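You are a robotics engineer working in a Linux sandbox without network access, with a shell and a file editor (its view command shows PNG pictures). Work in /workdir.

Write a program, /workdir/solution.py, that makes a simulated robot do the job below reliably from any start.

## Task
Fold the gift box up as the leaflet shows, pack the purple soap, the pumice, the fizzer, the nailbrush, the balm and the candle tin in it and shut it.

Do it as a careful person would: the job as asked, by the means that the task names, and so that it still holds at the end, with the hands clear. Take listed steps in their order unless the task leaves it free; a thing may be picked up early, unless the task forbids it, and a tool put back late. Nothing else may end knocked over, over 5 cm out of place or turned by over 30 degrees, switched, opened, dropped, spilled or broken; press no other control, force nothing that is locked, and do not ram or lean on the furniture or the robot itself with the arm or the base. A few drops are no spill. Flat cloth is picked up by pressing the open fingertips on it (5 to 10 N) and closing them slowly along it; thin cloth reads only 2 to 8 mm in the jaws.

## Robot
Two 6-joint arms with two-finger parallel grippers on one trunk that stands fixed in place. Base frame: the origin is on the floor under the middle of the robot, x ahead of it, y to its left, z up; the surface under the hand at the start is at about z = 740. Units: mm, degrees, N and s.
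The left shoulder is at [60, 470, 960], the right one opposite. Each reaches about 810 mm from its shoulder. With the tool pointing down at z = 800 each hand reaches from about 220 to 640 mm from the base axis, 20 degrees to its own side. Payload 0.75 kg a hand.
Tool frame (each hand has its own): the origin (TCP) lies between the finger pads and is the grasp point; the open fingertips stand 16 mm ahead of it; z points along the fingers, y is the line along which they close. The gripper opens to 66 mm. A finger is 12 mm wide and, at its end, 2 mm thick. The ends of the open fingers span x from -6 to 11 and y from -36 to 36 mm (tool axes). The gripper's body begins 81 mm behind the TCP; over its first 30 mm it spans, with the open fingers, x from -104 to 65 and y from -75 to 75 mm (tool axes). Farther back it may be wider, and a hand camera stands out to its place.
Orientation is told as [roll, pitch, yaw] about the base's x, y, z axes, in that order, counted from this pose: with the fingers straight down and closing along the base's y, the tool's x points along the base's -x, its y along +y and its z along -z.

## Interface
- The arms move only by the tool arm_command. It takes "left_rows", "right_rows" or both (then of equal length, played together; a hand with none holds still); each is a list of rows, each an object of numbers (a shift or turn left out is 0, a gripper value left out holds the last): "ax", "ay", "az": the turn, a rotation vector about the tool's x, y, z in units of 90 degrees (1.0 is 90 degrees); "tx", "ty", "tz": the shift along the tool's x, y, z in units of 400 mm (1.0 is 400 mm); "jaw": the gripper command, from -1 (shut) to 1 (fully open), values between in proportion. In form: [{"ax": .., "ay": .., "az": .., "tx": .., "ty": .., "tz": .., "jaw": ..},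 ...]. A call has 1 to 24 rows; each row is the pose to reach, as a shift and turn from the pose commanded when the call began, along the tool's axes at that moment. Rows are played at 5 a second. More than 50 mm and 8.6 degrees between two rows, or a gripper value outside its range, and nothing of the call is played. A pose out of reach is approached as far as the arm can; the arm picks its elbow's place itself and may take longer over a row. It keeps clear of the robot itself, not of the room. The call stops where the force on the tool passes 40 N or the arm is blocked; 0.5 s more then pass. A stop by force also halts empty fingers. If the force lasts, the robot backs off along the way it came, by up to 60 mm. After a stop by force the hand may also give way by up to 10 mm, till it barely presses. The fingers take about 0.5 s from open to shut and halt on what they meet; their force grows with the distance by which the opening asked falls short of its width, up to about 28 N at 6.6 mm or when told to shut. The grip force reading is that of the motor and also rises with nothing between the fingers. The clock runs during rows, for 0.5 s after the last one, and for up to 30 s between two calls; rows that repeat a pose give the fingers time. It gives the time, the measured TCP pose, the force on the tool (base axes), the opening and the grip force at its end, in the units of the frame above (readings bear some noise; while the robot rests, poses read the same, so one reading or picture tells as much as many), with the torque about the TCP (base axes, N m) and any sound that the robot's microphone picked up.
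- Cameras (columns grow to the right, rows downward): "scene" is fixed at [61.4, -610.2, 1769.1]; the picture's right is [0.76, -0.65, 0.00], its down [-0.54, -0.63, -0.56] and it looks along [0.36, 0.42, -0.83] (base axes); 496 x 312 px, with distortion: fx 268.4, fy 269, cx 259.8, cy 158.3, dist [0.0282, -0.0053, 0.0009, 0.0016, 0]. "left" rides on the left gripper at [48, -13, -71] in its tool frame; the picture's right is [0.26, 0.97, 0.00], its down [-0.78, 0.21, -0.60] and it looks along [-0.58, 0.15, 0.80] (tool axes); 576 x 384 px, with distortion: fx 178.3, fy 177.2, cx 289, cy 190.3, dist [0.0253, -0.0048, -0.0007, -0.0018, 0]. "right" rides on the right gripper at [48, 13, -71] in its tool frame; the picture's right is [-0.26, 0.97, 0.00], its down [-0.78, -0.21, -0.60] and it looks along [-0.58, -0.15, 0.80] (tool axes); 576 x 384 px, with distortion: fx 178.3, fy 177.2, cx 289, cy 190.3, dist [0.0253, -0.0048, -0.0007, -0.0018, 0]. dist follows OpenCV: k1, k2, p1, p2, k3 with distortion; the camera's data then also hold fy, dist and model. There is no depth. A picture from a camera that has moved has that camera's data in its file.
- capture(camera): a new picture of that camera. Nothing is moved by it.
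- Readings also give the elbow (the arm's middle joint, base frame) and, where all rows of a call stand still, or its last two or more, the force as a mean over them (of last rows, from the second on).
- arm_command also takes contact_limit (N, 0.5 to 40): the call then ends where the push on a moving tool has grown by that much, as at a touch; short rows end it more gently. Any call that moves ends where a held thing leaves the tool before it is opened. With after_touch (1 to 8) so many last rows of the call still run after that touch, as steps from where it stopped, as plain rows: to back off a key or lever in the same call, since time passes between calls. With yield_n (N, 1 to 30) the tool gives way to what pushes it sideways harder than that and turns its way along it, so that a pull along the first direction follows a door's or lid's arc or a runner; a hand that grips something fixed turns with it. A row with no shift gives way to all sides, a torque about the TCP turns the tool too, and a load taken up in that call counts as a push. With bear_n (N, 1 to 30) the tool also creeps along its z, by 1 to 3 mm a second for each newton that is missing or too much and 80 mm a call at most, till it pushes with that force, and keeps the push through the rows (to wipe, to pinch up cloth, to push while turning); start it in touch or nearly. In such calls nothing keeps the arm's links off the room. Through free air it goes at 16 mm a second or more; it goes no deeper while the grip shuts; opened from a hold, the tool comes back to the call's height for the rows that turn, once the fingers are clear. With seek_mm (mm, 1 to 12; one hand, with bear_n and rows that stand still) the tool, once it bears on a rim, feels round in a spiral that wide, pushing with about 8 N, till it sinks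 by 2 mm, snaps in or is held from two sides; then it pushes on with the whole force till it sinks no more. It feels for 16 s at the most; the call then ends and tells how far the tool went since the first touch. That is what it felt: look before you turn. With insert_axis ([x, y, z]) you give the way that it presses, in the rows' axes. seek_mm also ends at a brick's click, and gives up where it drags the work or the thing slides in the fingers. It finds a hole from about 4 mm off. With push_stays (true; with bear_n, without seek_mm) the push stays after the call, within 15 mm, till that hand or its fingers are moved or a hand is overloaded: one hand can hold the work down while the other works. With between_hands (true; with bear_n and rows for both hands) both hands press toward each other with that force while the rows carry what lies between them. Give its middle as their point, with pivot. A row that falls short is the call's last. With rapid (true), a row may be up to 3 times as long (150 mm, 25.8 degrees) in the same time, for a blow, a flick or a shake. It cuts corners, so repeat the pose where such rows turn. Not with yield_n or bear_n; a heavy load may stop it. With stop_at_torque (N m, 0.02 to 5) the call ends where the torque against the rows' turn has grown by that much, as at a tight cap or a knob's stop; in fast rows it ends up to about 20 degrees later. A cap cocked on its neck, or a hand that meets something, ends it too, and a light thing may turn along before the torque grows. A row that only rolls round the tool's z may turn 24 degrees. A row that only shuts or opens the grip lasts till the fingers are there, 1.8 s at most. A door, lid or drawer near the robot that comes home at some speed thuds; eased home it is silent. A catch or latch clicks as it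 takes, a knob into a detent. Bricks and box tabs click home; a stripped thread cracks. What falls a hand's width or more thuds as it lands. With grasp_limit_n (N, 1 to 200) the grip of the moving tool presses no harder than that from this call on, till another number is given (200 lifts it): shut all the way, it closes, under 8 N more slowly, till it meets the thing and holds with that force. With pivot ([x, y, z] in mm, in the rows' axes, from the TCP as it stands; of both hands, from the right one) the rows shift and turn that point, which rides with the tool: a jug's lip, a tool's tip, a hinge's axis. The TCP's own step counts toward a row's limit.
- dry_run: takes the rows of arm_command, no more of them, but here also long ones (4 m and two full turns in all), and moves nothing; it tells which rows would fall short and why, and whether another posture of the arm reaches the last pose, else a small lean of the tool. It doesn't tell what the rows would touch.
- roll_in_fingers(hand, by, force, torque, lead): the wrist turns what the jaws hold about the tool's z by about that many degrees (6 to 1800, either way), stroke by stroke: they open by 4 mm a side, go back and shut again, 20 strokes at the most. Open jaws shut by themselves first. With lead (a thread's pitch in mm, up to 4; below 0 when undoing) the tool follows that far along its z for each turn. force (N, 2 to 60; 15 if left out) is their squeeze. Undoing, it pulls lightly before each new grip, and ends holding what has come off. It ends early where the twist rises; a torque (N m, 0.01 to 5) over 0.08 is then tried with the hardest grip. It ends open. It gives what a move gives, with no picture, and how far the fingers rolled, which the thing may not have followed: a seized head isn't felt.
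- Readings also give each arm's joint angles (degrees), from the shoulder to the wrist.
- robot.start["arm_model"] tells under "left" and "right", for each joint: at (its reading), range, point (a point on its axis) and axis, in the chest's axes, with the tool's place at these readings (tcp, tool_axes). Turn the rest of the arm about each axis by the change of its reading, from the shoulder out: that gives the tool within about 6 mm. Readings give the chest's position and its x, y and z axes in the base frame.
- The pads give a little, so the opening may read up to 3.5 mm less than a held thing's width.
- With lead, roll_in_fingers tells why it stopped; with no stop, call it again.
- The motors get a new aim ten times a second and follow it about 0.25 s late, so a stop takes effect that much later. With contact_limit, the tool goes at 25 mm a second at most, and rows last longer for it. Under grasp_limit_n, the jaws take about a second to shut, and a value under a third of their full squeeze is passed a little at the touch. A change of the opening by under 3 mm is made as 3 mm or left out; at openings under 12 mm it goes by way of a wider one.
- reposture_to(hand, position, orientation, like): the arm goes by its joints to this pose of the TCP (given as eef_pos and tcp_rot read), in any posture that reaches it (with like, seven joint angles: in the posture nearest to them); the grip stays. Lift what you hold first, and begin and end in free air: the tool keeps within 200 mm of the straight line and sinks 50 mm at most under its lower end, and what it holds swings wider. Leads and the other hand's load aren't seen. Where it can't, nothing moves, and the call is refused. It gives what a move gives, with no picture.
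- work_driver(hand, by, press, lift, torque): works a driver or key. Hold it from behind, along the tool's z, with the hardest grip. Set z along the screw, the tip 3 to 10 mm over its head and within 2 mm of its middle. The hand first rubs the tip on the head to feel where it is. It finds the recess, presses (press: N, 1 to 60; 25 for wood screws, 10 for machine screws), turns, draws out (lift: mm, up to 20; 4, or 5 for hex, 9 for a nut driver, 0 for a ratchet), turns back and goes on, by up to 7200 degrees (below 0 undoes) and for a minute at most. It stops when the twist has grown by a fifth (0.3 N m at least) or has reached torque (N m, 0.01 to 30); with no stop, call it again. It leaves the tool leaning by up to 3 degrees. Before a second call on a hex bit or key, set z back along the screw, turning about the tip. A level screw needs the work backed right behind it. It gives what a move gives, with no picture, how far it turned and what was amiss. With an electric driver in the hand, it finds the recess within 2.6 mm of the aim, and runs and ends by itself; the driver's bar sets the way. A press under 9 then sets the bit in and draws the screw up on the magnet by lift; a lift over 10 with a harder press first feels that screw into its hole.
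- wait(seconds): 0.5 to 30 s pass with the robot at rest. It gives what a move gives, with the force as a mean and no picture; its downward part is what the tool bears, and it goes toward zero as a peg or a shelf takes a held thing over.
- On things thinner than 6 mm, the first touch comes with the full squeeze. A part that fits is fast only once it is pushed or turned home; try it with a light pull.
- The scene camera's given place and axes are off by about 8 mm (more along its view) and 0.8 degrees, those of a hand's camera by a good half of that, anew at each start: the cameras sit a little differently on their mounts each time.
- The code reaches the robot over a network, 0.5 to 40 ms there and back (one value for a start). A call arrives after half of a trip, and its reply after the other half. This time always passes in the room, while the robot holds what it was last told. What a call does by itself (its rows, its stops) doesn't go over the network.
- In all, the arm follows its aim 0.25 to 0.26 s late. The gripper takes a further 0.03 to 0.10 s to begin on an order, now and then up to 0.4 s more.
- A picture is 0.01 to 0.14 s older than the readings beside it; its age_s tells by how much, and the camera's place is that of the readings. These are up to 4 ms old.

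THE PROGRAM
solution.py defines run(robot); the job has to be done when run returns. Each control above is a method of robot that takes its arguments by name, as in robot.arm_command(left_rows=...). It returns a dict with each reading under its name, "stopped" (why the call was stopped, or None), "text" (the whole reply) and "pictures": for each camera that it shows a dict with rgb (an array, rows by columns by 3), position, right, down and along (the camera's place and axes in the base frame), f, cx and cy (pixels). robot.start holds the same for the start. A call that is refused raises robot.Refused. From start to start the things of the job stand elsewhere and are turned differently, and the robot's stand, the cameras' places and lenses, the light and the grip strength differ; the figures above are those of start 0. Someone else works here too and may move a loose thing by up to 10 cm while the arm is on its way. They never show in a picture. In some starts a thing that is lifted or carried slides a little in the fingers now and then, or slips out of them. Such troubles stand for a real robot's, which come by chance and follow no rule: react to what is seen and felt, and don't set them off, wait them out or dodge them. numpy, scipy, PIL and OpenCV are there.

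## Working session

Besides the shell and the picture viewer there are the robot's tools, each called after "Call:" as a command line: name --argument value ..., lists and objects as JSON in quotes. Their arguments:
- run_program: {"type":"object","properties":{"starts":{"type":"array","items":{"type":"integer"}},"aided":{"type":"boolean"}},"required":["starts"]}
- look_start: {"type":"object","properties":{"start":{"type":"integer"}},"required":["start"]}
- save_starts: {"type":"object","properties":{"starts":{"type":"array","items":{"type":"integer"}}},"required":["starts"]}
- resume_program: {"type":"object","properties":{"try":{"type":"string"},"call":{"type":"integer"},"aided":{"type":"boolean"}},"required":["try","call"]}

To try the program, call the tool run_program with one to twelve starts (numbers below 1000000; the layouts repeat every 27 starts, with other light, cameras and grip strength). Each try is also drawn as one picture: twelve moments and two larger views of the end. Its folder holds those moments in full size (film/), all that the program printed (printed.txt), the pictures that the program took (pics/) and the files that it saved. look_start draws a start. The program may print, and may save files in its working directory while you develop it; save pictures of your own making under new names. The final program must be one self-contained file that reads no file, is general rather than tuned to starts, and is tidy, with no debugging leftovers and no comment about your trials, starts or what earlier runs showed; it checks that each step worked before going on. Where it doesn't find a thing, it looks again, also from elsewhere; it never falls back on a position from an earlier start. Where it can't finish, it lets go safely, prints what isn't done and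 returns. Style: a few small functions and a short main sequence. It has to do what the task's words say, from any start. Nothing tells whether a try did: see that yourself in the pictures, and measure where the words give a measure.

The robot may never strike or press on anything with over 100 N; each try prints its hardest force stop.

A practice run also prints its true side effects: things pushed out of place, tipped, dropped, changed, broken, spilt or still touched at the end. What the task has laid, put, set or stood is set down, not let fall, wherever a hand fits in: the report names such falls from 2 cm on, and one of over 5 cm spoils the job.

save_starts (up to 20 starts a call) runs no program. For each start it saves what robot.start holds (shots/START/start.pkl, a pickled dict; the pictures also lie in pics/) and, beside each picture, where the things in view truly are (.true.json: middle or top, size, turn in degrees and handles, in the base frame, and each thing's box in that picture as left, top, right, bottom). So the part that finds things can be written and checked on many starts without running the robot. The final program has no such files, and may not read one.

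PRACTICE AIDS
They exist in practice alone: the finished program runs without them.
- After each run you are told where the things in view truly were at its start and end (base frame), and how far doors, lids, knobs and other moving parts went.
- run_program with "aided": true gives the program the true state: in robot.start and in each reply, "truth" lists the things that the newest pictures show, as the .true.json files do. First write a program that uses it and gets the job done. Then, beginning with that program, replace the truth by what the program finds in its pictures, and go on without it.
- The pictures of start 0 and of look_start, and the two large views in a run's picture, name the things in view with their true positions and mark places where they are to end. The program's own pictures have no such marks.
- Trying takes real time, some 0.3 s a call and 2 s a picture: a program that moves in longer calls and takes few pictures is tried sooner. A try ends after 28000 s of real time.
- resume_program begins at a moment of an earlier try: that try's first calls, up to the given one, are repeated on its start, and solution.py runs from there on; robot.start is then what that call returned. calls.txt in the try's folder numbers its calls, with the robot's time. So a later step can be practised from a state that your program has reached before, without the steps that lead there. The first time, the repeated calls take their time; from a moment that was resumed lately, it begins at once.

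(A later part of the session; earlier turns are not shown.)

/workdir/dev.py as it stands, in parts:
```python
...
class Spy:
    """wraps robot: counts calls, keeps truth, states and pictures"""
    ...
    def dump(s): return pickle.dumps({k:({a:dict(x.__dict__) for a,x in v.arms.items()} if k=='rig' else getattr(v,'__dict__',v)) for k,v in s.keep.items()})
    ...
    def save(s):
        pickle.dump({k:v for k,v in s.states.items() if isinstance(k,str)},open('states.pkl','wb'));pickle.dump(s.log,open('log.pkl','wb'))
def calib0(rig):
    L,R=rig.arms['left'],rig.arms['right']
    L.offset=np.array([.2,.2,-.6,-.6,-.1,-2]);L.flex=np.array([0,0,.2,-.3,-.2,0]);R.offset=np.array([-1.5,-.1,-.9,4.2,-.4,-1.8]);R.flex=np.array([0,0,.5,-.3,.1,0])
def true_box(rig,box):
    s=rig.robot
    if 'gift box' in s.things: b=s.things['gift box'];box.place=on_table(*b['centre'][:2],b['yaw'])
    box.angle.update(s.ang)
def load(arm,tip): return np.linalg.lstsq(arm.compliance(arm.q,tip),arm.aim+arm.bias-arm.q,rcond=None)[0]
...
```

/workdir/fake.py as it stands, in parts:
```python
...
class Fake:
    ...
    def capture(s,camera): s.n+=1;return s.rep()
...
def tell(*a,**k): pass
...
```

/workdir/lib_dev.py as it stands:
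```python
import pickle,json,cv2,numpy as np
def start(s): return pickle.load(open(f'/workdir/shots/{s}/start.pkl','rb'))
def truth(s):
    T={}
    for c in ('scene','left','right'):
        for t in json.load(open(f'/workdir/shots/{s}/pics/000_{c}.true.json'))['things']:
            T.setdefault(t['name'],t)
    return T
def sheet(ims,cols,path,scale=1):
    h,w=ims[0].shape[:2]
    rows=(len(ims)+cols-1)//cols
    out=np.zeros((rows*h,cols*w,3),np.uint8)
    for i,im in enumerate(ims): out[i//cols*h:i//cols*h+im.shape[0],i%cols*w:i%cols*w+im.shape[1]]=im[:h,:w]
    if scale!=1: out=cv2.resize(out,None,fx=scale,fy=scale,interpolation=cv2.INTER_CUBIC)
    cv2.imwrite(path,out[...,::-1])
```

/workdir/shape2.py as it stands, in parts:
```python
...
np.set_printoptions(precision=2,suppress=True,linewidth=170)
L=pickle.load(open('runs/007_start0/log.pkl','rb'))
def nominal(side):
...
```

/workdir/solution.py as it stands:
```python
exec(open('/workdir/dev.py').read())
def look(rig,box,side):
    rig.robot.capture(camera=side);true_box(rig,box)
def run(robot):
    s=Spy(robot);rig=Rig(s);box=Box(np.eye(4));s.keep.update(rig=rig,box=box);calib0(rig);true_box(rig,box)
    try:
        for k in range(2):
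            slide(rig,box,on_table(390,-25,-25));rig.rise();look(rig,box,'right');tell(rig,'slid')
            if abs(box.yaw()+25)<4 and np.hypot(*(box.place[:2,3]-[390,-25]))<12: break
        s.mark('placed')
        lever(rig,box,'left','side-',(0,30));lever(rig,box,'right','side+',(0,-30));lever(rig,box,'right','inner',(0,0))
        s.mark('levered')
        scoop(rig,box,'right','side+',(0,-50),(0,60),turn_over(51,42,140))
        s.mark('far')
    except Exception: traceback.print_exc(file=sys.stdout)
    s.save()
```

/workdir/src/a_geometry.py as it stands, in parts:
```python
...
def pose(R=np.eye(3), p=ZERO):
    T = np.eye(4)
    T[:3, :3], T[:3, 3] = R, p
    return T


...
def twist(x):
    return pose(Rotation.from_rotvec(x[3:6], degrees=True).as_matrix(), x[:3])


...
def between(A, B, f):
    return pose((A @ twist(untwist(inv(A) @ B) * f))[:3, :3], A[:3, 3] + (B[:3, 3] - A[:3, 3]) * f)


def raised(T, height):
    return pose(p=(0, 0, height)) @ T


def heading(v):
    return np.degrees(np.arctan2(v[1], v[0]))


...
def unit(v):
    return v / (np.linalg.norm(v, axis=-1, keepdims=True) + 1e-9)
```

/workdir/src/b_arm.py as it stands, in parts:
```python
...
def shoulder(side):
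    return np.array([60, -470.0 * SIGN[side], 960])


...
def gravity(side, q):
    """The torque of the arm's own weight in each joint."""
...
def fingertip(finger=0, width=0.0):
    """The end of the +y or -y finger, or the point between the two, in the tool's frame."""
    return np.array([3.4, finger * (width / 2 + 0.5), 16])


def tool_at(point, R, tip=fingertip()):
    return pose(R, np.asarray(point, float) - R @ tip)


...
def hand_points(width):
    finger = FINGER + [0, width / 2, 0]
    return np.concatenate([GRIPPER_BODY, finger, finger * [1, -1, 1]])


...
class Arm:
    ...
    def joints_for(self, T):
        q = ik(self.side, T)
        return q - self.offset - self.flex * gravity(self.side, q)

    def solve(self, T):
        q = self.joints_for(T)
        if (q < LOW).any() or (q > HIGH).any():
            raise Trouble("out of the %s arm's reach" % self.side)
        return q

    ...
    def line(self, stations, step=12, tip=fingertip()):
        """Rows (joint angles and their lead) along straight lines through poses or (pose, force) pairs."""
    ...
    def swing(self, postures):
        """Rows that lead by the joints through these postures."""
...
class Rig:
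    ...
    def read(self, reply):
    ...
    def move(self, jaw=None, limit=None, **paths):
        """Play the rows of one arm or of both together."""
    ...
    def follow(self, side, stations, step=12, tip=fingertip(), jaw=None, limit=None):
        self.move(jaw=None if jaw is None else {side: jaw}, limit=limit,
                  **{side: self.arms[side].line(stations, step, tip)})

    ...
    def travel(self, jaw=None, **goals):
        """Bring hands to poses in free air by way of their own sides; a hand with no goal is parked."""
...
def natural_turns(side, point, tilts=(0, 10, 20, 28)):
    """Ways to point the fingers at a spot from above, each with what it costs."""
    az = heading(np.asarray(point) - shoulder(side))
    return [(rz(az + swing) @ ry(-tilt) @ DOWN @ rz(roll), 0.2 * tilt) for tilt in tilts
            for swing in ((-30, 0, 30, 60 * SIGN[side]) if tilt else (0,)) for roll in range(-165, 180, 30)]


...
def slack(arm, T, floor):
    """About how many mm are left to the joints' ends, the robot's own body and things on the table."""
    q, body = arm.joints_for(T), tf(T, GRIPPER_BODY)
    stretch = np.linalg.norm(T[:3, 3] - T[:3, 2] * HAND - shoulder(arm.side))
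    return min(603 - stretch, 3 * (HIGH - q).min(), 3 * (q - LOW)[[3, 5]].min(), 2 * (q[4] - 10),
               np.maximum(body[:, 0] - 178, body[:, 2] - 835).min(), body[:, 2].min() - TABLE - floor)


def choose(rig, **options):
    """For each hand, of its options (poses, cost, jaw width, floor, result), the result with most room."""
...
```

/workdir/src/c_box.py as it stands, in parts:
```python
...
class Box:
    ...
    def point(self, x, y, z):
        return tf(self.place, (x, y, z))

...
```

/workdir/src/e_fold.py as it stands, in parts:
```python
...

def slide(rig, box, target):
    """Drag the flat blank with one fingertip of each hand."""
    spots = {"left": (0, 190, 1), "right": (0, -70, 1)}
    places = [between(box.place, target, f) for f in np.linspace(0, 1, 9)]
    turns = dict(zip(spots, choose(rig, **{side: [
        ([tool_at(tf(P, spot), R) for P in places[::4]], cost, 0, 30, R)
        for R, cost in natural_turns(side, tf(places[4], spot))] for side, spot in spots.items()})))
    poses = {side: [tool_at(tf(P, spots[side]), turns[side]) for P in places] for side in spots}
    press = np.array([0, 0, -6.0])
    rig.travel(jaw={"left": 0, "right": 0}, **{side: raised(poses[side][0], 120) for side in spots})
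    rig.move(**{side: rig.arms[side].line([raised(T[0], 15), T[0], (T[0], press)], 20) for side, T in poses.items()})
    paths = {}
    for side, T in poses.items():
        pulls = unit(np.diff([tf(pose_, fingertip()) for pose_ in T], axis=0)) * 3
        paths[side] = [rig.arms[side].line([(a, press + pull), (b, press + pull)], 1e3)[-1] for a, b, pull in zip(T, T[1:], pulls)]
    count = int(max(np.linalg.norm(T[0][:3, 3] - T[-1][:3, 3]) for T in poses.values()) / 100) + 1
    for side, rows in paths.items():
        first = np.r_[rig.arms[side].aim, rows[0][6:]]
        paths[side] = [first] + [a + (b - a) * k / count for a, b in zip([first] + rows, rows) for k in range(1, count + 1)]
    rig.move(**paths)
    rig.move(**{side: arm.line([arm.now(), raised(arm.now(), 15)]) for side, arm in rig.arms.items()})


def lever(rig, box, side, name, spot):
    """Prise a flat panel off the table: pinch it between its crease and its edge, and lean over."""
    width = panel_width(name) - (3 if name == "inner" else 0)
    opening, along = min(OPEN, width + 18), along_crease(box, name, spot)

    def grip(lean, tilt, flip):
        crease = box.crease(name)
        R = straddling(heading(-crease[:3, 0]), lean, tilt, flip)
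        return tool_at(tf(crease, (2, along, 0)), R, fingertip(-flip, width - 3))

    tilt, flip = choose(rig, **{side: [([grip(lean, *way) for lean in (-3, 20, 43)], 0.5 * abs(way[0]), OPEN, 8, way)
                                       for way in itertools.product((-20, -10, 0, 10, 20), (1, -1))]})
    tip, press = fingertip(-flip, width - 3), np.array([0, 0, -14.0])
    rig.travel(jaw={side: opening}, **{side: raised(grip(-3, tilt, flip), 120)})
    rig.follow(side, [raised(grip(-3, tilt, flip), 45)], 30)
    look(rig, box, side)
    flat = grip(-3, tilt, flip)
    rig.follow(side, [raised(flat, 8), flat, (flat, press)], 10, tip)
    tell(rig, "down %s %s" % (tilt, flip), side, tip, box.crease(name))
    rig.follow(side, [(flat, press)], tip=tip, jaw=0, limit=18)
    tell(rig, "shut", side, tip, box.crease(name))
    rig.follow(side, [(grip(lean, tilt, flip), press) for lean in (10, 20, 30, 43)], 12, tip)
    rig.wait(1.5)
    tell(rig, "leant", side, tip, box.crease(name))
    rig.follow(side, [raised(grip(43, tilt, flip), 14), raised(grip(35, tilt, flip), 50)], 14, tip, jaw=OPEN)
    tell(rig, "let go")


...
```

Call:
run_program --starts '[0]' --aided true

```text
start 0: the program ran to its end; ended at 34 s after 14 calls; force stops 0; side effects: none; picture: runs/025_start0/film.png
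truly, at the start (base frame, mm): gift box middle [390.0, 13.0, 741.0], turned 12.0 degrees; purple soap middle [550.0, 255.0, 750.0], turned 81.0 degrees; gift box inside top [389.0, 14.0, 743.0], turned 12.0 degrees; pumice middle [572.0, 496.0, 750.0], turned 145.0 degrees; fizzer middle [681.0, -171.0, 749.0], turned 29.0 degrees; nailbrush middle [674.0, -369.0, 751.0], turned 100.0 degrees; balm middle [423.0, 543.0, 749.0], turned 128.0 degrees; candle tin middle [529.0, -372.0, 749.0], turned -107.0 degrees; gift box left back ear middle [256.0, 104.0, 741.0], turned to 0.0 degrees (shut 90.0, open 0.0); gift box back wall middle [365.0, 127.0, 741.0], turned to -0.0 degrees (shut 90.0, open 0.0); gift box left lid wing middle [242.0, 219.0, 741.0], turned to 0.0 degrees (shut 90.0, open 0.0); gift box left side middle [280.0, -11.0, 741.0], turned to 0.0 degrees (shut 90.0, open 0.0); gift box lid middle [342.0, 237.0, 741.0], turned to 0.0 degrees (shut 90.0, open 0.0); gift box right back ear middle [475.0, 150.0, 741.0], turned to 0.0 degrees (shut 90.0, open 0.0); gift box right lid wing middle [441.0, 261.0, 741.0], turned to 0.0 degrees (shut 90.0, open 0.0); gift box lid flap middle [320.0, 342.0, 741.0], turned to 0.0 degrees (shut 90.0, open 0.0)
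truly, at the end (base frame, mm): gift box middle [355.0, -16.0, 741.0], turned 6.0 degrees; purple soap middle [550.0, 255.0, 750.0], turned 81.0 degrees; gift box inside top [354.0, -15.0, 743.0], turned 6.0 degrees; pumice middle [572.0, 496.0, 750.0], turned 145.0 degrees; fizzer middle [681.0, -171.0, 749.0], turned 29.0 degrees; nailbrush middle [674.0, -369.0, 751.0], turned 100.0 degrees; balm middle [423.0, 543.0, 749.0], turned 128.0 degrees; candle tin middle [529.0, -372.0, 749.0], turned -107.0 degrees; gift box front wall middle [367.0, -133.0, 742.0], turned to 0.0 degrees (shut 90.0, open 0.0); gift box right back ear middle [454.0, 112.0, 742.0], turned to 0.0 degrees (shut 90.0, open 0.0); gift box wall top middle [370.0, -162.0, 742.0], turned to -0.0 degrees (shut 90.0, open 0.0); gift box right lid wing middle [432.0, 226.0, 742.0], turned to 0.0 degrees (shut 90.0, open 0.0); gift box inner wall middle [373.0, -190.0, 742.0], turned to -0.0 degrees (shut 90.0, open 0.0); gift box left front ear middle [255.0, -145.0, 742.0], turned to 0.0 degrees (shut 90.0, open 0.0); gift box right front ear middle [478.0, -121.0, 742.0], turned to 0.0 degrees (shut 90.0, open 0.0); gift box left side middle [243.0, -28.0, 742.0], turned to 0.0 degrees (shut 90.0, open 0.0)
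truly, parts that move: gift box left back ear turns from 90 (shut) to 0 (open) degrees: 0 at the start, 0 to 0 on the way, 0 at the end; gift box back wall turns from 90 (shut) to 0 (open) degrees: -0 at the start, -0 to -0 on the way, 0 at the end; gift box left lid wing turns from 90 (shut) to 0 (open) degrees: 0 at the start, 0 to 0 on the way, 0 at the end; gift box left side turns from 90 (shut) to 0 (open) degrees: 0 at the start, 0 to 0 on the way, 0 at the end; gift box lid turns from 90 (shut) to 0 (open) degrees: 0 at the start, 0 to 0 on the way, -0 at the end; gift box right back ear turns from 90 (shut) to 0 (open) degrees: 0 at the start, 0 to 0 on the way, 0 at the end; gift box right lid wing turns from 90 (shut) to 0 (open) degrees: 0 at the start, 0 to 0 on the way, 0 at the end; gift box lid flap turns from 90 (shut) to 0 (open) degrees: 0 at the start, 0 to 0 on the way, 0 at the end
    . gap inf room 30 30
7 slid [363.0, -11.0] 7.0 
    . gap inf room 30 30
14 slid [355.0, -16.0] 6.0 
== MARK placed call 14 t=34
Traceback (most recent call last):
  File "solution.py", line 11, in run
    lever(rig,box,'left','side-',(0,30));lever(rig,box,'right','side+',(0,-30));lever(rig,box,'right','inner',(0,0))
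    ~~~~~^^^^^^^^^^^^^^^^^^^^^^^^^^^^^^^
  File "/workdir/src/e_fold.py", line 54, in lever
    tilt, flip = choose(rig, **{side: [([grip(lean, *way) for lean in (-3, 20, 43)], 0.5 * abs(way[0]), OPEN, 8, way)
                 ~~~~~~^^^^^^^^^^^^^^^^^^^^^^^^^^^^^^^^^^^^^^^^^^^^^^^^^^^^^^^^^^^^^^^^^^^^^^^^^^^^^^^^^^^^^^^^^^^^^^
  File "/workdir/src/b_arm.py", line 282, in choose
    raise Trouble("no posture for the %s hand" % side)
<run_path>.Trouble: no posture for the left hand
```

```bash
cd /workdir; python3 - <<'E'
s=open('src/e_fold.py').read()
a=s.index('def slide(');b=s.index('def lever(')
new='''def slide(rig, box, target):
    """Move the flat blank between two fingertips set into opposite nooks of its outline."""
    places = [between(box.place, target, f) for f in np.linspace(0, 1, 7)]
    way = 1 if box.yaw() + heading(target[:3, 0]) > -10 else -1
    nooks = {"left": np.array([98 * way, 149, 0]), "right": np.array([-86 * way, -148, 0])}
    entry = {"left": (126 * way, 168, 0), "right": (-106 * way, -168, 0)}
    turns = dict(zip(nooks, choose(rig, **{side: [
        ([tool_at(tf(P, spot), R) for P in places[::3]], cost, 0, 30, R)
        for R, cost in natural_turns(side, tf(places[3], spot), (0, 10, 20))] for side, spot in nooks.items()})))
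    starts = {side: tool_at(box.point(*entry[side]), turns[side]) for side in nooks}
    press = np.array([0, 0, -4.0])
    rig.travel(jaw={"left": 0, "right": 0}, **{side: raised(T, 120) for side, T in starts.items()})
    rig.move(**{side: rig.arms[side].line([raised(T, 15), T, (T, press)], 20) for side, T in starts.items()})

    def stations(side, drag):
        points = [tf(P, nooks[side]) for P in places]
        squeezes = [3 * unit(tf(P, nooks[OTHER[side]] - nooks[side]) - P[:3, 3]) for P in places]
        pulls = drag * unit(np.gradient(points, axis=0))
        return [(tool_at(p, turns[side]), press + squeeze + pull) for p, squeeze, pull in zip(points, squeezes, pulls)]

    rig.move(**{side: rig.arms[side].line(stations(side, 0)[:1], 8) for side in nooks})
    for side in nooks: tell(rig, "caged", side, fingertip(), box.place)
    paths = {side: rig.arms[side].line(stations(side, 1.5), 14) for side in nooks}
    count = max(map(len, paths.values()))
    rig.move(**{side: evenly(rows, count) for side, rows in paths.items()})
    rig.move(**{side: rig.arms[side].line(stations(side, 0)[-1:]) for side in nooks})
    for side in nooks: tell(rig, "moved", side, fingertip(), target)
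    rig.move(**{side: rig.arms[side].line([tool_at(tf(target, np.add(entry[side], nooks[side]) / 2 + [0, 0, 3]), turns[side])]) for side in nooks})


def evenly(rows, count):
    """The same path in that many rows."""
    at = np.linspace(0, len(rows) - 1, count)
    return list(np.array([np.interp(at, np.arange(len(rows)), column) for column in np.transpose(rows)]).T)


'''
open('src/e_fold.py','w').write(s[:a]+new+s[b:])
E
python3 fake.py
```

```text
    . gap inf room 30 30
ROBOT 4 8 left
ROBOT 4 9 left
== MARK placed call 10 t=22
== MARK levered call 40 t=79
    . gap inf room 30 30
(-20, 1, 0)
== MARK far call 56 t=108
robot time 107.90000000000002 cpu 0.9019815921783447
```

Call:
run_program --starts '[0]' --aided true

```text
start 0: the program ran to its end; ended at 47 s after 20 calls; force stops 0; side effects: none; picture: runs/026_start0/film.png
truly, at the start (base frame, mm): gift box middle [390.0, 13.0, 741.0], turned 12.0 degrees; purple soap middle [550.0, 255.0, 750.0], turned 81.0 degrees; gift box inside top [389.0, 14.0, 743.0], turned 12.0 degrees; pumice middle [572.0, 496.0, 750.0], turned 145.0 degrees; fizzer middle [681.0, -171.0, 749.0], turned 29.0 degrees; nailbrush middle [674.0, -369.0, 751.0], turned 100.0 degrees; balm middle [423.0, 543.0, 749.0], turned 128.0 degrees; candle tin middle [529.0, -372.0, 749.0], turned -107.0 degrees; gift box left back ear middle [256.0, 104.0, 741.0], turned to 0.0 degrees (shut 90.0, open 0.0); gift box back wall middle [365.0, 127.0, 741.0], turned to -0.0 degrees (shut 90.0, open 0.0); gift box left lid wing middle [242.0, 219.0, 741.0], turned to 0.0 degrees (shut 90.0, open 0.0); gift box left side middle [280.0, -11.0, 741.0], turned to 0.0 degrees (shut 90.0, open 0.0); gift box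 lid middle [342.0, 237.0, 741.0], turned to 0.0 degrees (shut 90.0, open 0.0); gift box right back ear middle [475.0, 150.0, 741.0], turned to 0.0 degrees (shut 90.0, open 0.0); gift box right lid wing middle [441.0, 261.0, 741.0], turned to 0.0 degrees (shut 90.0, open 0.0); gift box lid flap middle [320.0, 342.0, 741.0], turned to 0.0 degrees (shut 90.0, open 0.0)
truly, at the end (base frame, mm): gift box middle [329.0, 14.0, 742.0], turned -4.0 degrees; purple soap middle [550.0, 255.0, 750.0], turned 81.0 degrees; gift box inside top [329.0, 16.0, 743.0], turned -4.0 degrees; pumice middle [572.0, 496.0, 750.0], turned 145.0 degrees; fizzer middle [681.0, -171.0, 749.0], turned 29.0 degrees; nailbrush middle [674.0, -369.0, 751.0], turned 100.0 degrees; balm middle [423.0, 543.0, 749.0], turned 128.0 degrees; candle tin middle [529.0, -372.0, 749.0], turned -107.0 degrees; gift box back wall middle [337.0, 131.0, 741.0], turned to 0.0 degrees (shut 90.0, open 0.0); gift box lid middle [345.0, 243.0, 741.0], turned to -0.0 degrees (shut 90.0, open 0.0); gift box right front ear middle [433.0, -111.0, 742.0], turned to -0.0 degrees (shut 90.0, open 0.0); gift box inner wall middle [317.0, -160.0, 742.0], turned to 0.1 degrees (shut 90.0, open 0.0); gift box right back ear middle [449.0, 123.0, 742.0], turned to 0.0 degrees (shut 90.0, open 0.0); gift box wall top middle [319.0, -132.0, 742.0], turned to -0.1 degrees (shut 90.0, open 0.0); gift box right lid wing middle [447.0, 239.0, 742.0], turned to 0.0 degrees (shut 90.0, open 0.0); gift box left back ear middle [226.0, 138.0, 742.0], turned to 0.0 degrees (shut 90.0, open 0.0)
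truly, parts that move: gift box left back ear turns from 90 (shut) to 0 (open) degrees: 0 at the start, 0 to 0 on the way, 0 at the end; gift box back wall turns from 90 (shut) to 0 (open) degrees: -0 at the start, -0 to -0 on the way, 0 at the end; gift box left lid wing turns from 90 (shut) to 0 (open) degrees: 0 at the start, 0 to 0 on the way, 0 at the end; gift box left side turns from 90 (shut) to 0 (open) degrees: 0 at the start, 0 to 0 on the way, 0 at the end; gift box lid turns from 90 (shut) to 0 (open) degrees: 0 at the start, 0 to 0 on the way, -0 at the end; gift box right back ear turns from 90 (shut) to 0 (open) degrees: 0 at the start, 0 to 0 on the way, 0 at the end; gift box right lid wing turns from 90 (shut) to 0 (open) degrees: 0 at the start, 0 to 0 on the way, 0 at the end; gift box lid flap turns from 90 (shut) to 0 (open) degrees: 0 at the start, 0 to 0 on the way, 0 at the end
    . gap inf room 30 30
5 caged [382.0, 23.0] 12.0  | p[-95. 144.   5.] e[ 2.8 -4.7  5.2] L[ 1.4 -2.5 -9.7] F6 w0.0
5 caged [382.0, 23.0] 12.0  | p[  79. -138.   -4.] e[-7.3 10.1 -4. ] L[-2.2 -0.1 -1.3] F15 w0.0
7 moved [333.0, 10.0] -3.0  | p[-97. 141.   4.] e[ 1.1 -8.1  4.2] L[ 0.7  0.1 -7. ] F2 w0.0
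7 moved [333.0, 10.0] -3.0  | p[  84. -145.   -0.] e[-1.7  2.6 -0.2] L[-2.7 -1.3 -1.4] F4 w0.0
10 slid [333.0, 10.0] -3.0 
    . gap inf room 20 30
15 caged [329.0, 14.0] -4.0  | p[-95. 144.   6.] e[ 3.3 -4.7  5.8] L[  1.8  -3.  -13.1] F4 w0.0
15 caged [329.0, 14.0] -4.0  | p[  83. -146.   -2.] e[-3.2  2.  -2.3] L[-2.1  0.8 -1.5] F6 w0.0
17 moved [329.0, 14.0] -4.0  | p[-97. 139.   5.] e[ 1.3 -9.7  5.2] L[ 1.3  0.2 -8.1] F2 w0.0
17 moved [329.0, 14.0] -4.0  | p[  83. -146.   -2.] e[-2.8  1.7 -1.5] L[-2.1 -0.5 -0.9] F4 w0.0
20 slid [329.0, 14.0] -4.0 
== MARK placed call 20 t=47
Traceback (most recent call last):
  File "solution.py", line 11, in run
    lever(rig,box,'left','side-',(0,30));lever(rig,box,'right','side+',(0,-30));lever(rig,box,'right','inner',(0,0))
    ~~~~~^^^^^^^^^^^^^^^^^^^^^^^^^^^^^^^
  File "/workdir/src/e_fold.py", line 67, in lever
    tilt, flip = choose(rig, **{side: [([grip(lean, *way) for lean in (-3, 20, 43)], 0.5 * abs(way[0]), OPEN, 8, way)
                 ~~~~~~^^^^^^^^^^^^^^^^^^^^^^^^^^^^^^^^^^^^^^^^^^^^^^^^^^^^^^^^^^^^^^^^^^^^^^^^^^^^^^^^^^^^^^^^^^^^^^
  File "/workdir/src/b_arm.py", line 282, in choose
    raise Trouble("no posture for the %s hand" % side)
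<run_path>.Trouble: no posture for the left hand
```

```bash
cd /workdir; cat > solution.py <<'E'
exec(open('/workdir/dev.py').read())
def look(rig,box,side):
    rig.robot.capture(camera=side);true_box(rig,box)
def run(robot):
    s=Spy(robot);rig=Rig(s);box=Box(np.eye(4));s.keep.update(rig=rig,box=box);calib0(rig);true_box(rig,box)
    try:
        press=np.array([0,0,-4.]);side='left';B=box.place.copy()
        for tilt,roll in ((0,0),(15,0),(15,150),(15,-150)):
            true_box(rig,box);B=box.place.copy()
            R=rz(-60)@ry(-tilt)@DOWN@rz(roll);T=lambda *p:tool_at(tf(B,p),R)
            rig.travel(jaw={side:0},left=T(-126,168,120))
            rig.follow(side,[T(-126,168,15),T(-126,168,0),(T(-126,168,0),press)],20);tell(rig,'down',side,fingertip(),B);s.capture(camera=side)
            rig.follow(side,[(T(-110,156,0),press)],8);tell(rig,'in1',side,fingertip(),B)
            rig.follow(side,[(T(-92,143,0),press)],8);tell(rig,'in2',side,fingertip(),B);s.capture(camera=side)
    except Exception: traceback.print_exc(file=sys.stdout)
    s.save()
E
cat > vw.py <<'E'
import sys,glob
from lib_dev import *
run=sorted(glob.glob('runs/*'))[-1] if sys.argv[1]=='-' else glob.glob('runs/%s*'%sys.argv[1])[0]
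L=pickle.load(open(run+'/log.pkl','rb'));ix=eval(sys.argv[2]) if len(sys.argv)>2 and sys.argv[2]!='-' else range(len(L));ims=[]
for i in ix:
    e=L[i];im=e['pic']['rgb'];im=cv2.rotate(im,cv2.ROTATE_180) if e['cam']!='scene' else cv2.resize(im,(576,384))
    im=(255*(im/255.)**.8).astype(np.uint8);cv2.putText(im,'%d %s c%d %s'%(i%len(L),e['cam'],e['call'],e['tag']),(5,378),0,.6,(255,255,0),1);ims.append(im)
sheet(ims,int(sys.argv[3]) if len(sys.argv)>3 else 3,'v/a.png',float(sys.argv[4]) if len(sys.argv)>4 else 0.85)
E
```

```text
(no output)
```

Call:
run_program --starts '[0]' --aided true

```text
start 0: the program ran to its end; ended at 22 s after 11 calls; force stops 0; side effects: none; picture: runs/027_start0/film.png
truly, at the start (base frame, mm): gift box middle [390.0, 13.0, 741.0], turned 12.0 degrees; purple soap middle [550.0, 255.0, 750.0], turned 81.0 degrees; gift box inside top [389.0, 14.0, 743.0], turned 12.0 degrees; pumice middle [572.0, 496.0, 750.0], turned 145.0 degrees; fizzer middle [681.0, -171.0, 749.0], turned 29.0 degrees; nailbrush middle [674.0, -369.0, 751.0], turned 100.0 degrees; balm middle [423.0, 543.0, 749.0], turned 128.0 degrees; candle tin middle [529.0, -372.0, 749.0], turned -107.0 degrees; gift box left back ear middle [256.0, 104.0, 741.0], turned to 0.0 degrees (shut 90.0, open 0.0); gift box back wall middle [365.0, 127.0, 741.0], turned to -0.0 degrees (shut 90.0, open 0.0); gift box left lid wing middle [242.0, 219.0, 741.0], turned to 0.0 degrees (shut 90.0, open 0.0); gift box left side middle [280.0, -11.0, 741.0], turned to 0.0 degrees (shut 90.0, open 0.0); gift box lid middle [342.0, 237.0, 741.0], turned to 0.0 degrees (shut 90.0, open 0.0); gift box right back ear middle [475.0, 150.0, 741.0], turned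 to 0.0 degrees (shut 90.0, open 0.0); gift box right lid wing middle [441.0, 261.0, 741.0], turned to 0.0 degrees (shut 90.0, open 0.0); gift box lid flap middle [320.0, 342.0, 741.0], turned to 0.0 degrees (shut 90.0, open 0.0)
truly, at the end (base frame, mm): gift box middle [390.0, 13.0, 741.0], turned 12.0 degrees; purple soap middle [550.0, 255.0, 750.0], turned 81.0 degrees; gift box inside top [389.0, 14.0, 743.0], turned 12.0 degrees; pumice middle [572.0, 496.0, 750.0], turned 145.0 degrees; fizzer middle [681.0, -171.0, 749.0], turned 29.0 degrees; nailbrush middle [674.0, -369.0, 751.0], turned 100.0 degrees; balm middle [423.0, 543.0, 749.0], turned 128.0 degrees; candle tin middle [529.0, -372.0, 749.0], turned -107.0 degrees; gift box left back ear middle [256.0, 104.0, 741.0], turned to 0.0 degrees (shut 90.0, open 0.0); gift box left lid wing middle [242.0, 219.0, 741.0], turned to 0.0 degrees (shut 90.0, open 0.0); gift box back wall middle [365.0, 127.0, 741.0], turned to -0.0 degrees (shut 90.0, open 0.0); gift box lid middle [342.0, 237.0, 741.0], turned to 0.0 degrees (shut 90.0, open 0.0); gift box left side middle [280.0, -11.0, 741.0], turned to 0.0 degrees (shut 90.0, open 0.0); gift box lid flap middle [320.0, 342.0, 741.0], turned to 0.0 degrees (shut 90.0, open 0.0); gift box right lid wing middle [441.0, 261.0, 741.0], turned to 0.0 degrees (shut 90.0, open 0.0); gift box right back ear middle [475.0, 150.0, 741.0], turned to 0.0 degrees (shut 90.0, open 0.0)
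truly, parts that move: gift box left back ear turns from 90 (shut) to 0 (open) degrees: 0 at the start, 0 to 0 on the way, 0 at the end; gift box back wall turns from 90 (shut) to 0 (open) degrees: -0 at the start, -0 to -0 on the way, -0 at the end; gift box left lid wing turns from 90 (shut) to 0 (open) degrees: 0 at the start, 0 to 0 on the way, 0 at the end; gift box left side turns from 90 (shut) to 0 (open) degrees: 0 at the start, 0 to 0 on the way, 0 at the end; gift box lid turns from 90 (shut) to 0 (open) degrees: 0 at the start, 0 to 0 on the way, 0 at the end; gift box right back ear turns from 90 (shut) to 0 (open) degrees: 0 at the start, 0 to 0 on the way, 0 at the end; gift box right lid wing turns from 90 (shut) to 0 (open) degrees: 0 at the start, 0 to 0 on the way, 0 at the end; gift box lid flap turns from 90 (shut) to 0 (open) degrees: 0 at the start, 0 to 0 on the way, 0 at the end
3 down [390.0, 13.0] 12.0  | p[-126.  163.    5.] e[-0.1 -4.6  5.3] L[  0.8  -0.8 -12.8] F3 w0.0
5 in1 [390.0, 13.0] 12.0  | p[-110.  152.    4.] e[ 0.3 -4.2  4.3] L[ 0.3  0.4 -9.6] F6 w0.0
6 in2 [390.0, 13.0] 12.0  | p[-91. 140.   4.] e[ 0.6 -3.5  4.5] L[  0.5  -0.6 -10.2] F6 w0.0
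Traceback (most recent call last):
  File "solution.py", line 12, in run
    rig.follow(side,[T(-126,168,15),T(-126,168,0),(T(-126,168,0),press)],20);tell(rig,'down',side,fingertip(),B);s.capture(camera=side)
    ~~~~~~~~~~^^^^^^^^^^^^^^^^^^^^^^^^^^^^^^^^^^^^^^^^^^^^^^^^^^^^^^^^^^^^^^
  File "/workdir/src/b_arm.py", line 216, in follow
    self.move(jaw=None if jaw is None else {side: jaw}, limit=limit,
    ~~~~~~~~~^^^^^^^^^^^^^^^^^^^^^^^^^^^^^^^^^^^^^^^^^^^^^^^^^^^^^^^
  File "/workdir/src/b_arm.py", line 213, in move
    raise Trouble(self.reply["stopped"] or "a move fell short")
<run_path>.Trouble: a move fell short
```

```bash
cd /workdir; python3 vw.py - - 4 0.65
```

```text
(no output)
```

View /workdir/v/a.png

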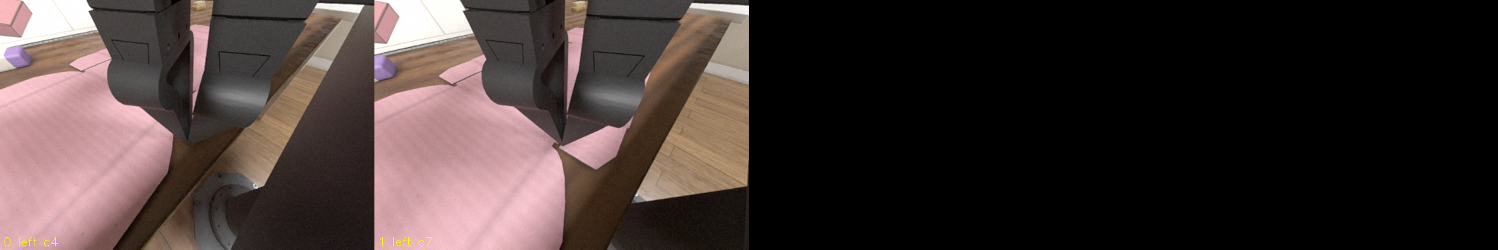

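```bash
cd /workdir; cat > solution.py <<'E'
exec(open('/workdir/dev.py').read())
def run(robot):
    s=Spy(robot);rig=Rig(s);s.keep.update(rig=rig);rng=np.random.default_rng(1);D=[]
    try:
        rig.travel()
        for k in range(12):
            qs={}
            for side,a in rig.arms.items():
                while True:
                    p=[rng.uniform(230,600),-SIGN[side]*rng.uniform(170,520),rng.uniform(840,900)];az=heading(p-shoulder(side))
                    T=tool_at(p,rz(az+rng.uniform(-90,90))@ry(-rng.uniform(0,35))@DOWN@rz(0))
                    T=T@pose(rz(rng.uniform(-170,170)))
                    if slack(a,T,60)>15 and abs(a.joints_for(T)[5]-a.aim[5])<120 and p[0]<560+abs(p[1])/5 and abs(tf(T,hand_points(66))[:,1]).min()>50: break
                qs[side]=a.solve(T)
            d=0
            for j in range(4):
                d=rng.choice([-1,1],6)*1.2 if j%2 else -d
                rig.move(**{side:rig.arms[side].swing([q+d]) for side,q in qs.items()})
                for side,a in rig.arms.items(): D.append((side,j,ik(side,a.told),a.aim,a.way,a.q,gravity(side,a.q)))
    except Exception: traceback.print_exc(file=sys.stdout)
    pickle.dump(D,open('D.pkl','wb'))
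E
python3 fake.py
```

```text
LEAFLET 26 9 left
LEAFLET 26 10 left
LEAFLET 27 0 left
LEAFLET 27 1 left
LEAFLET 28 0 left
LEAFLET 28 1 left
LEAFLET 28 2 left
LEAFLET 29 0 left
LEAFLET 29 1 left
LEAFLET 30 0 left
robot time 69.5 cpu 0.7845401763916016
```

Call:
run_program --starts '[0,5]' --aided true

```text
start 0: the program ran to its end; ended at 72 s after 49 calls; force stops 0; side effects: none; picture: runs/028_start0/film.png
truly, at the start (base frame, mm): gift box middle [390.0, 13.0, 741.0], turned 12.0 degrees; purple soap middle [550.0, 255.0, 750.0], turned 81.0 degrees; gift box inside top [389.0, 14.0, 743.0], turned 12.0 degrees; pumice middle [572.0, 496.0, 750.0], turned 145.0 degrees; fizzer middle [681.0, -171.0, 749.0], turned 29.0 degrees; nailbrush middle [674.0, -369.0, 751.0], turned 100.0 degrees; balm middle [423.0, 543.0, 749.0], turned 128.0 degrees; candle tin middle [529.0, -372.0, 749.0], turned -107.0 degrees; gift box left back ear middle [256.0, 104.0, 741.0], turned to 0.0 degrees (shut 90.0, open 0.0); gift box back wall middle [365.0, 127.0, 741.0], turned to -0.0 degrees (shut 90.0, open 0.0); gift box left lid wing middle [242.0, 219.0, 741.0], turned to 0.0 degrees (shut 90.0, open 0.0); gift box left side middle [280.0, -11.0, 741.0], turned to 0.0 degrees (shut 90.0, open 0.0); gift box lid middle [342.0, 237.0, 741.0], turned to 0.0 degrees (shut 90.0, open 0.0); gift box right back ear middle [475.0, 150.0, 741.0], turned to 0.0 degrees (shut 90.0, open 0.0); gift box right lid wing middle [441.0, 261.0, 741.0], turned to 0.0 degrees (shut 90.0, open 0.0); gift box lid flap middle [320.0, 342.0, 741.0], turned to 0.0 degrees (shut 90.0, open 0.0)
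truly, at the end (base frame, mm): gift box middle [390.0, 13.0, 741.0], turned 12.0 degrees; purple soap middle [550.0, 255.0, 750.0], turned 81.0 degrees; gift box inside top [389.0, 14.0, 743.0], turned 12.0 degrees; fizzer middle [681.0, -171.0, 749.0], turned 29.0 degrees; nailbrush middle [674.0, -369.0, 751.0], turned 100.0 degrees; balm middle [423.0, 543.0, 749.0], turned 128.0 degrees; candle tin middle [529.0, -372.0, 749.0], turned -107.0 degrees; gift box back wall middle [365.0, 127.0, 741.0], turned to -0.0 degrees (shut 90.0, open 0.0); gift box lid middle [342.0, 237.0, 741.0], turned to 0.0 degrees (shut 90.0, open 0.0); gift box right lid wing middle [441.0, 261.0, 741.0], turned to 0.0 degrees (shut 90.0, open 0.0); gift box right back ear middle [475.0, 150.0, 741.0], turned to 0.0 degrees (shut 90.0, open 0.0); gift box inner wall middle [426.0, -158.0, 741.0], turned to 0.0 degrees (shut 90.0, open 0.0); gift box left lid wing middle [242.0, 219.0, 741.0], turned to 0.0 degrees (shut 90.0, open 0.0); gift box left back ear middle [256.0, 104.0, 741.0], turned to 0.0 degrees (shut 90.0, open 0.0); gift box wall top middle [420.0, -130.0, 741.0], turned to -0.0 degrees (shut 90.0, open 0.0); gift box right front ear middle [524.0, -79.0, 741.0], turned to -0.0 degrees (shut 90.0, open 0.0)
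truly, parts that move: gift box left back ear turns from 90 (shut) to 0 (open) degrees: 0 at the start, 0 to 0 on the way, 0 at the end; gift box back wall turns from 90 (shut) to 0 (open) degrees: -0 at the start, -0 to -0 on the way, -0 at the end; gift box left lid wing turns from 90 (shut) to 0 (open) degrees: 0 at the start, 0 to 0 on the way, 0 at the end; gift box left side turns from 90 (shut) to 0 (open) degrees: 0 at the start, 0 to 0 on the way, 0 at the end; gift box lid turns from 90 (shut) to 0 (open) degrees: 0 at the start, 0 to 0 on the way, 0 at the end; gift box right back ear turns from 90 (shut) to 0 (open) degrees: 0 at the start, 0 to 0 on the way, 0 at the end; gift box right lid wing turns from 90 (shut) to 0 (open) degrees: 0 at the start, 0 to 0 on the way, 0 at the end; gift box lid flap turns from 90 (shut) to 0 (open) degrees: 0 at the start, 0 to 0 on the way, 0 at the end

start 5: the program ran to its end; ended at 71 s after 49 calls; force stops 0; side effects: none; picture: runs/028_start5/film.png
truly, at the start (base frame, mm): gift box middle [377.0, -16.0, 741.0], turned 29.0 degrees; purple soap middle [510.0, 285.0, 750.0], turned 171.0 degrees; gift box inside top [376.0, -14.0, 743.0], turned 29.0 degrees; pumice middle [414.0, 361.0, 750.0], turned 137.0 degrees; fizzer middle [418.0, -518.0, 749.0], turned -70.0 degrees; nailbrush middle [401.0, -311.0, 751.0], turned 23.0 degrees; balm middle [616.0, 198.0, 749.0], turned 84.0 degrees; candle tin middle [506.0, -274.0, 749.0], turned 169.0 degrees; gift box back wall middle [321.0, 87.0, 741.0], turned to -0.0 degrees (shut 90.0, open 0.0); gift box right back ear middle [419.0, 141.0, 741.0], turned to 0.0 degrees (shut 90.0, open 0.0); gift box lid middle [267.0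, 185.0, 741.0], turned to -0.0 degrees (shut 90.0, open 0.0); gift box left back ear middle [223.0, 33.0, 741.0], turned to 0.0 degrees (shut 90.0, open 0.0); gift box right lid wing middle [354.0, 237.0, 741.0], turned to 0.0 degrees (shut 90.0, open 0.0); gift box right side middle [475.0, 38.0, 741.0], turned to 0.0 degrees (shut 90.0, open 0.0); gift box left lid wing middle [176.0, 139.0, 741.0], turned to 0.0 degrees (shut 90.0, open 0.0); gift box left front ear middle [335.0, -173.0, 741.0], turned to -0.0 degrees (shut 90.0, open 0.0)
truly, at the end (base frame, mm): gift box middle [377.0, -16.0, 741.0], turned 29.0 degrees; purple soap middle [510.0, 285.0, 750.0], turned 171.0 degrees; gift box inside top [376.0, -14.0, 743.0], turned 29.0 degrees; pumice middle [414.0, 361.0, 750.0], turned 137.0 degrees; fizzer middle [418.0, -518.0, 749.0], turned -70.0 degrees; nailbrush middle [401.0, -311.0, 751.0], turned 23.0 degrees; balm middle [616.0, 198.0, 749.0], turned 84.0 degrees; candle tin middle [506.0, -274.0, 749.0], turned 169.0 degrees; gift box right back ear middle [419.0, 141.0, 741.0], turned to 0.0 degrees (shut 90.0, open 0.0); gift box right lid wing middle [354.0, 237.0, 741.0], turned to 0.0 degrees (shut 90.0, open 0.0); gift box inner wall middle [461.0, -169.0, 741.0], turned to -0.0 degrees (shut 90.0, open 0.0); gift box lid middle [267.0, 185.0, 741.0], turned to -0.0 degrees (shut 90.0, open 0.0); gift box back wall middle [321.0, 87.0, 741.0], turned to -0.0 degrees (shut 90.0, open 0.0); gift box wall top middle [447.0, -144.0, 741.0], turned to -0.0 degrees (shut 90.0, open 0.0); gift box front wall middle [433.0, -118.0, 741.0], turned to -0.0 degrees (shut 90.0, open 0.0); gift box right front ear middle [532.0, -65.0, 741.0],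 turned to -0.0 degrees (shut 90.0, open 0.0)
truly, parts that move: gift box back wall turns from 90 (shut) to 0 (open) degrees: -0 at the start, -0 to -0 on the way, -0 at the end; gift box right back ear turns from 90 (shut) to 0 (open) degrees: 0 at the start, 0 to 0 on the way, 0 at the end; gift box lid turns from 90 (shut) to 0 (open) degrees: -0 at the start, -0 to -0 on the way, -0 at the end; gift box left back ear turns from 90 (shut) to 0 (open) degrees: 0 at the start, 0 to 0 on the way, 0 at the end; gift box right lid wing turns from 90 (shut) to 0 (open) degrees: 0 at the start, 0 to 0 on the way, 0 at the end; gift box right side turns from 90 (shut) to 0 (open) degrees: 0 at the start, 0 to 0 on the way, 0 at the end; gift box left lid wing turns from 90 (shut) to 0 (open) degrees: 0 at the start, 0 to 0 on the way, 0 at the end; gift box left front ear turns from 90 (shut) to 0 (open) degrees: -0 at the start, -0 to -0 on the way, -0 at the end
```

```bash
cd /workdir; cat > id2.py <<'E'
exec(open('/workdir/dev.py').read())
np.set_printoptions(precision=2)
for run in ('028_start0','028_start5'):
  D=pickle.load(open('runs/%s/D.pkl'%run,'rb'))
  for side in SIGN:
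    d=[x for x in D if x[0]==side];J=np.array([x[1] for x in d]);C,A,W,Q,G=[np.array([x[k] for x in d]) for k in range(2,7)]
    print(run,side,'rms aim-q',(A-Q).std(0),'mean',(A-Q).mean(0))
    for j in range(6):
        X=np.c_[np.ones(len(d)),G[:,j],W[:,j],W[:,j]*abs(G[:,j])];y=(C-Q)[:,j]
        if j in(0,5): X=X[:,[0,2]]
        c=np.linalg.lstsq(X,y,rcond=None)[0];r=y-X@c
        print('  j',j,c,'res %.2f'%r.std(),'G %.1f..%.1f'%(G[:,j].min(),G[:,j].max()),'by move',np.array([(r*W[:,j])[J==k].mean() for k in range(4)]))
E
python3 id2.py
```

```text
028_start0 left rms aim-q [0.17 0.19 0.22 0.37 0.26 0.29] mean [ 0.08  0.49  0.35 -0.82  0.08  0.39]
  j 0 [0.07 0.05] res 0.17 G 0.0..0.0 by move [ 0.1   0.01 -0.   -0.1 ]
  j 1 [ 0.47 -0.14  0.16  0.08] res 0.19 G 1.9..9.8 by move [-0.01  0.01  0.02 -0.02]
  j 2 [-0.05 -0.    0.52 -0.02] res 0.22 G 3.1..4.4 by move [-0.02  0.04  0.1  -0.12]
  j 3 [-0.96  0.77  0.3  -0.2 ] res 0.33 G -0.1..0.5 by move [ 0.08 -0.16  0.16 -0.08]
  j 4 [ 0.05 -0.1   0.25 -0.15] res 0.25 G -0.2..0.6 by move [-0.04 -0.04  0.13 -0.04]
  j 5 [0.39 0.14] res 0.29 G -0.1..0.0 by move [ 0.   -0.05  0.03  0.02]
028_start0 right rms aim-q [0.2  0.19 0.34 0.25 0.35 0.28] mean [-0.03  0.24  0.35  0.98 -0.01 -0.49]
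  j 0 [-0.03  0.05] res 0.19 G 0.0..0.0 by move [ 0.04  0.07 -0.13  0.02]
  j 1 [ 0.19 -0.13  0.35  0.05] res 0.17 G 3.6..9.6 by move [ 0.01  0.01 -0.02 -0.01]
  j 2 [-1.08  0.28  0.13  0.08] res 0.32 G 3.1..4.2 by move [-0.07 -0.14  0.19  0.03]
  j 3 [ 0.98 -0.39  0.22 -0.03] res 0.25 G -0.5..0.2 by move [-0.01  0.02  0.04 -0.05]
  j 4 [ 0.05 -0.69  0.17 -0.26] res 0.33 G -0.2..0.4 by move [-0.03  0.06  0.04 -0.07]
  j 5 [-0.49  0.07] res 0.28 G -0.1..0.0 by move [ 0.05 -0.    0.08 -0.13]
028_start5 left rms aim-q [0.19 0.27 0.28 0.45 0.33 0.39] mean [ 0.09  0.55  0.3  -0.74  0.25  0.43]
  j 0 [0.09 0.05] res 0.19 G 0.0..0.0 by move [ 0.02  0.07 -0.01 -0.08]
  j 1 [ 0.37 -0.11  0.4   0.05] res 0.21 G 1.9..9.8 by move [ 0.03  0.02 -0.02 -0.03]
  j 2 [-0.77  0.18  0.85 -0.14] res 0.23 G 3.1..4.4 by move [ 0.01  0.02  0.07 -0.11]
  j 3 [-0.91  1.16  0.26 -0.13] res 0.38 G -0.1..0.5 by move [ 0.13 -0.25  0.22 -0.1 ]
  j 4 [ 0.32 -0.68  0.18 -0.01] res 0.32 G -0.2..0.6 by move [-0.17 -0.01  0.23 -0.05]
  j 5 [0.44 0.19] res 0.38 G -0.1..0.0 by move [ 0.15 -0.16  0.06 -0.04]
028_start5 right rms aim-q [0.16 0.18 0.3  0.29 0.28 0.27] mean [-0.03  0.62  0.42 -0.47 -0.02  0.19]
  j 0 [-0.03  0.03] res 0.14 G 0.0..0.0 by move [-0.01  0.04  0.03 -0.06]
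  j 1 [ 0.43 -0.11  0.22  0.07] res 0.16 G 3.6..9.7 by move [-0.02 -0.01  0.07 -0.04]
  j 2 [ 0.74 -0.19 -0.27  0.17] res 0.29 G 3.2..4.2 by move [ 0.02 -0.01  0.13 -0.15]
  j 3 [-0.49 -0.6   0.28 -0.28] res 0.28 G -0.5..0.5 by move [ 0.11 -0.09 -0.02 -0.01]
  j 4 [-0.13  0.76  0.16  0.27] res 0.22 G -0.2..0.4 by move [-0.05  0.12  0.03 -0.1 ]
  j 5 [0.19 0.21] res 0.26 G -0.1..0.0 by move [-0.   -0.01  0.04 -0.02]
```

```bash
cd /workdir; cat > id2.py <<'E'
exec(open('/workdir/dev.py').read())
np.set_printoptions(precision=2)
for run in ('028_start0','028_start5'):
  D=pickle.load(open('runs/%s/D.pkl'%run,'rb'))
  for side in SIGN:
    d=[x for x in D if x[0]==side];J=np.array([x[1] for x in d]);C,A,W,Q,G=[np.array([x[k] for x in d]) for k in range(2,7)]
    Ts=[fk(side,c) for c in C]
    def res(x,show=False):
        M=pose(p=(400,0,900))@twist(x)@pose(p=(-400,0,-900));Y=np.array([ik(side,M@T) for T in Ts])-Q;o=[];t=''
        for j in range(6):
            X=np.c_[W[:,j],G[:,j],W[:,j]*abs(G[:,j])][:,:[1,3,2,2,2,1][j]];c=np.linalg.lstsq(X,Y[:,j],rcond=None)[0];o.append(Y[:,j]-X@c);t+=' %s~%.2f'%(c,o[-1].std())
        if show: print(run,side,x,'\n  ',t)
        return np.concatenate(o)
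    res(least_squares(res,np.zeros(6)).x,True)
E
python3 id2.py
```

```text
028_start0 left [ 2.03 -2.69 10.14 -0.93 -0.47  0.01] 
    [0.05]~0.15 [ 0.12 -0.12  0.08]~0.17 [ 0.47 -0.16]~0.22 [ 0.23 -0.54]~0.17 [0.26 0.34]~0.20 [0.13]~0.23
028_start0 right [ 2.37 -1.85 -2.69 -0.66 -0.63  0.02] 
    [0.03]~0.16 [ 0.32 -0.11  0.05]~0.15 [ 0.42 -0.1 ]~0.32 [ 0.19 -0.47]~0.21 [ 0.14 -0.67]~0.26 [0.08]~0.24
028_start5 left [ 2.21 -2.83 10.23 -1.02 -0.59 -0.  ] 
    [0.05]~0.17 [ 0.32 -0.11  0.06]~0.16 [ 0.35 -0.14]~0.24 [ 0.2 -0.4]~0.22 [ 0.22 -0.14]~0.24 [0.16]~0.30
028_start5 right [ 1.8   2.19  9.65  0.67 -0.78  0.02] 
    [0.04]~0.14 [ 0.18 -0.14  0.08]~0.17 [ 0.42 -0.11]~0.28 [ 0.22 -0.34]~0.16 [0.21 0.27]~0.22 [0.21]~0.20
```

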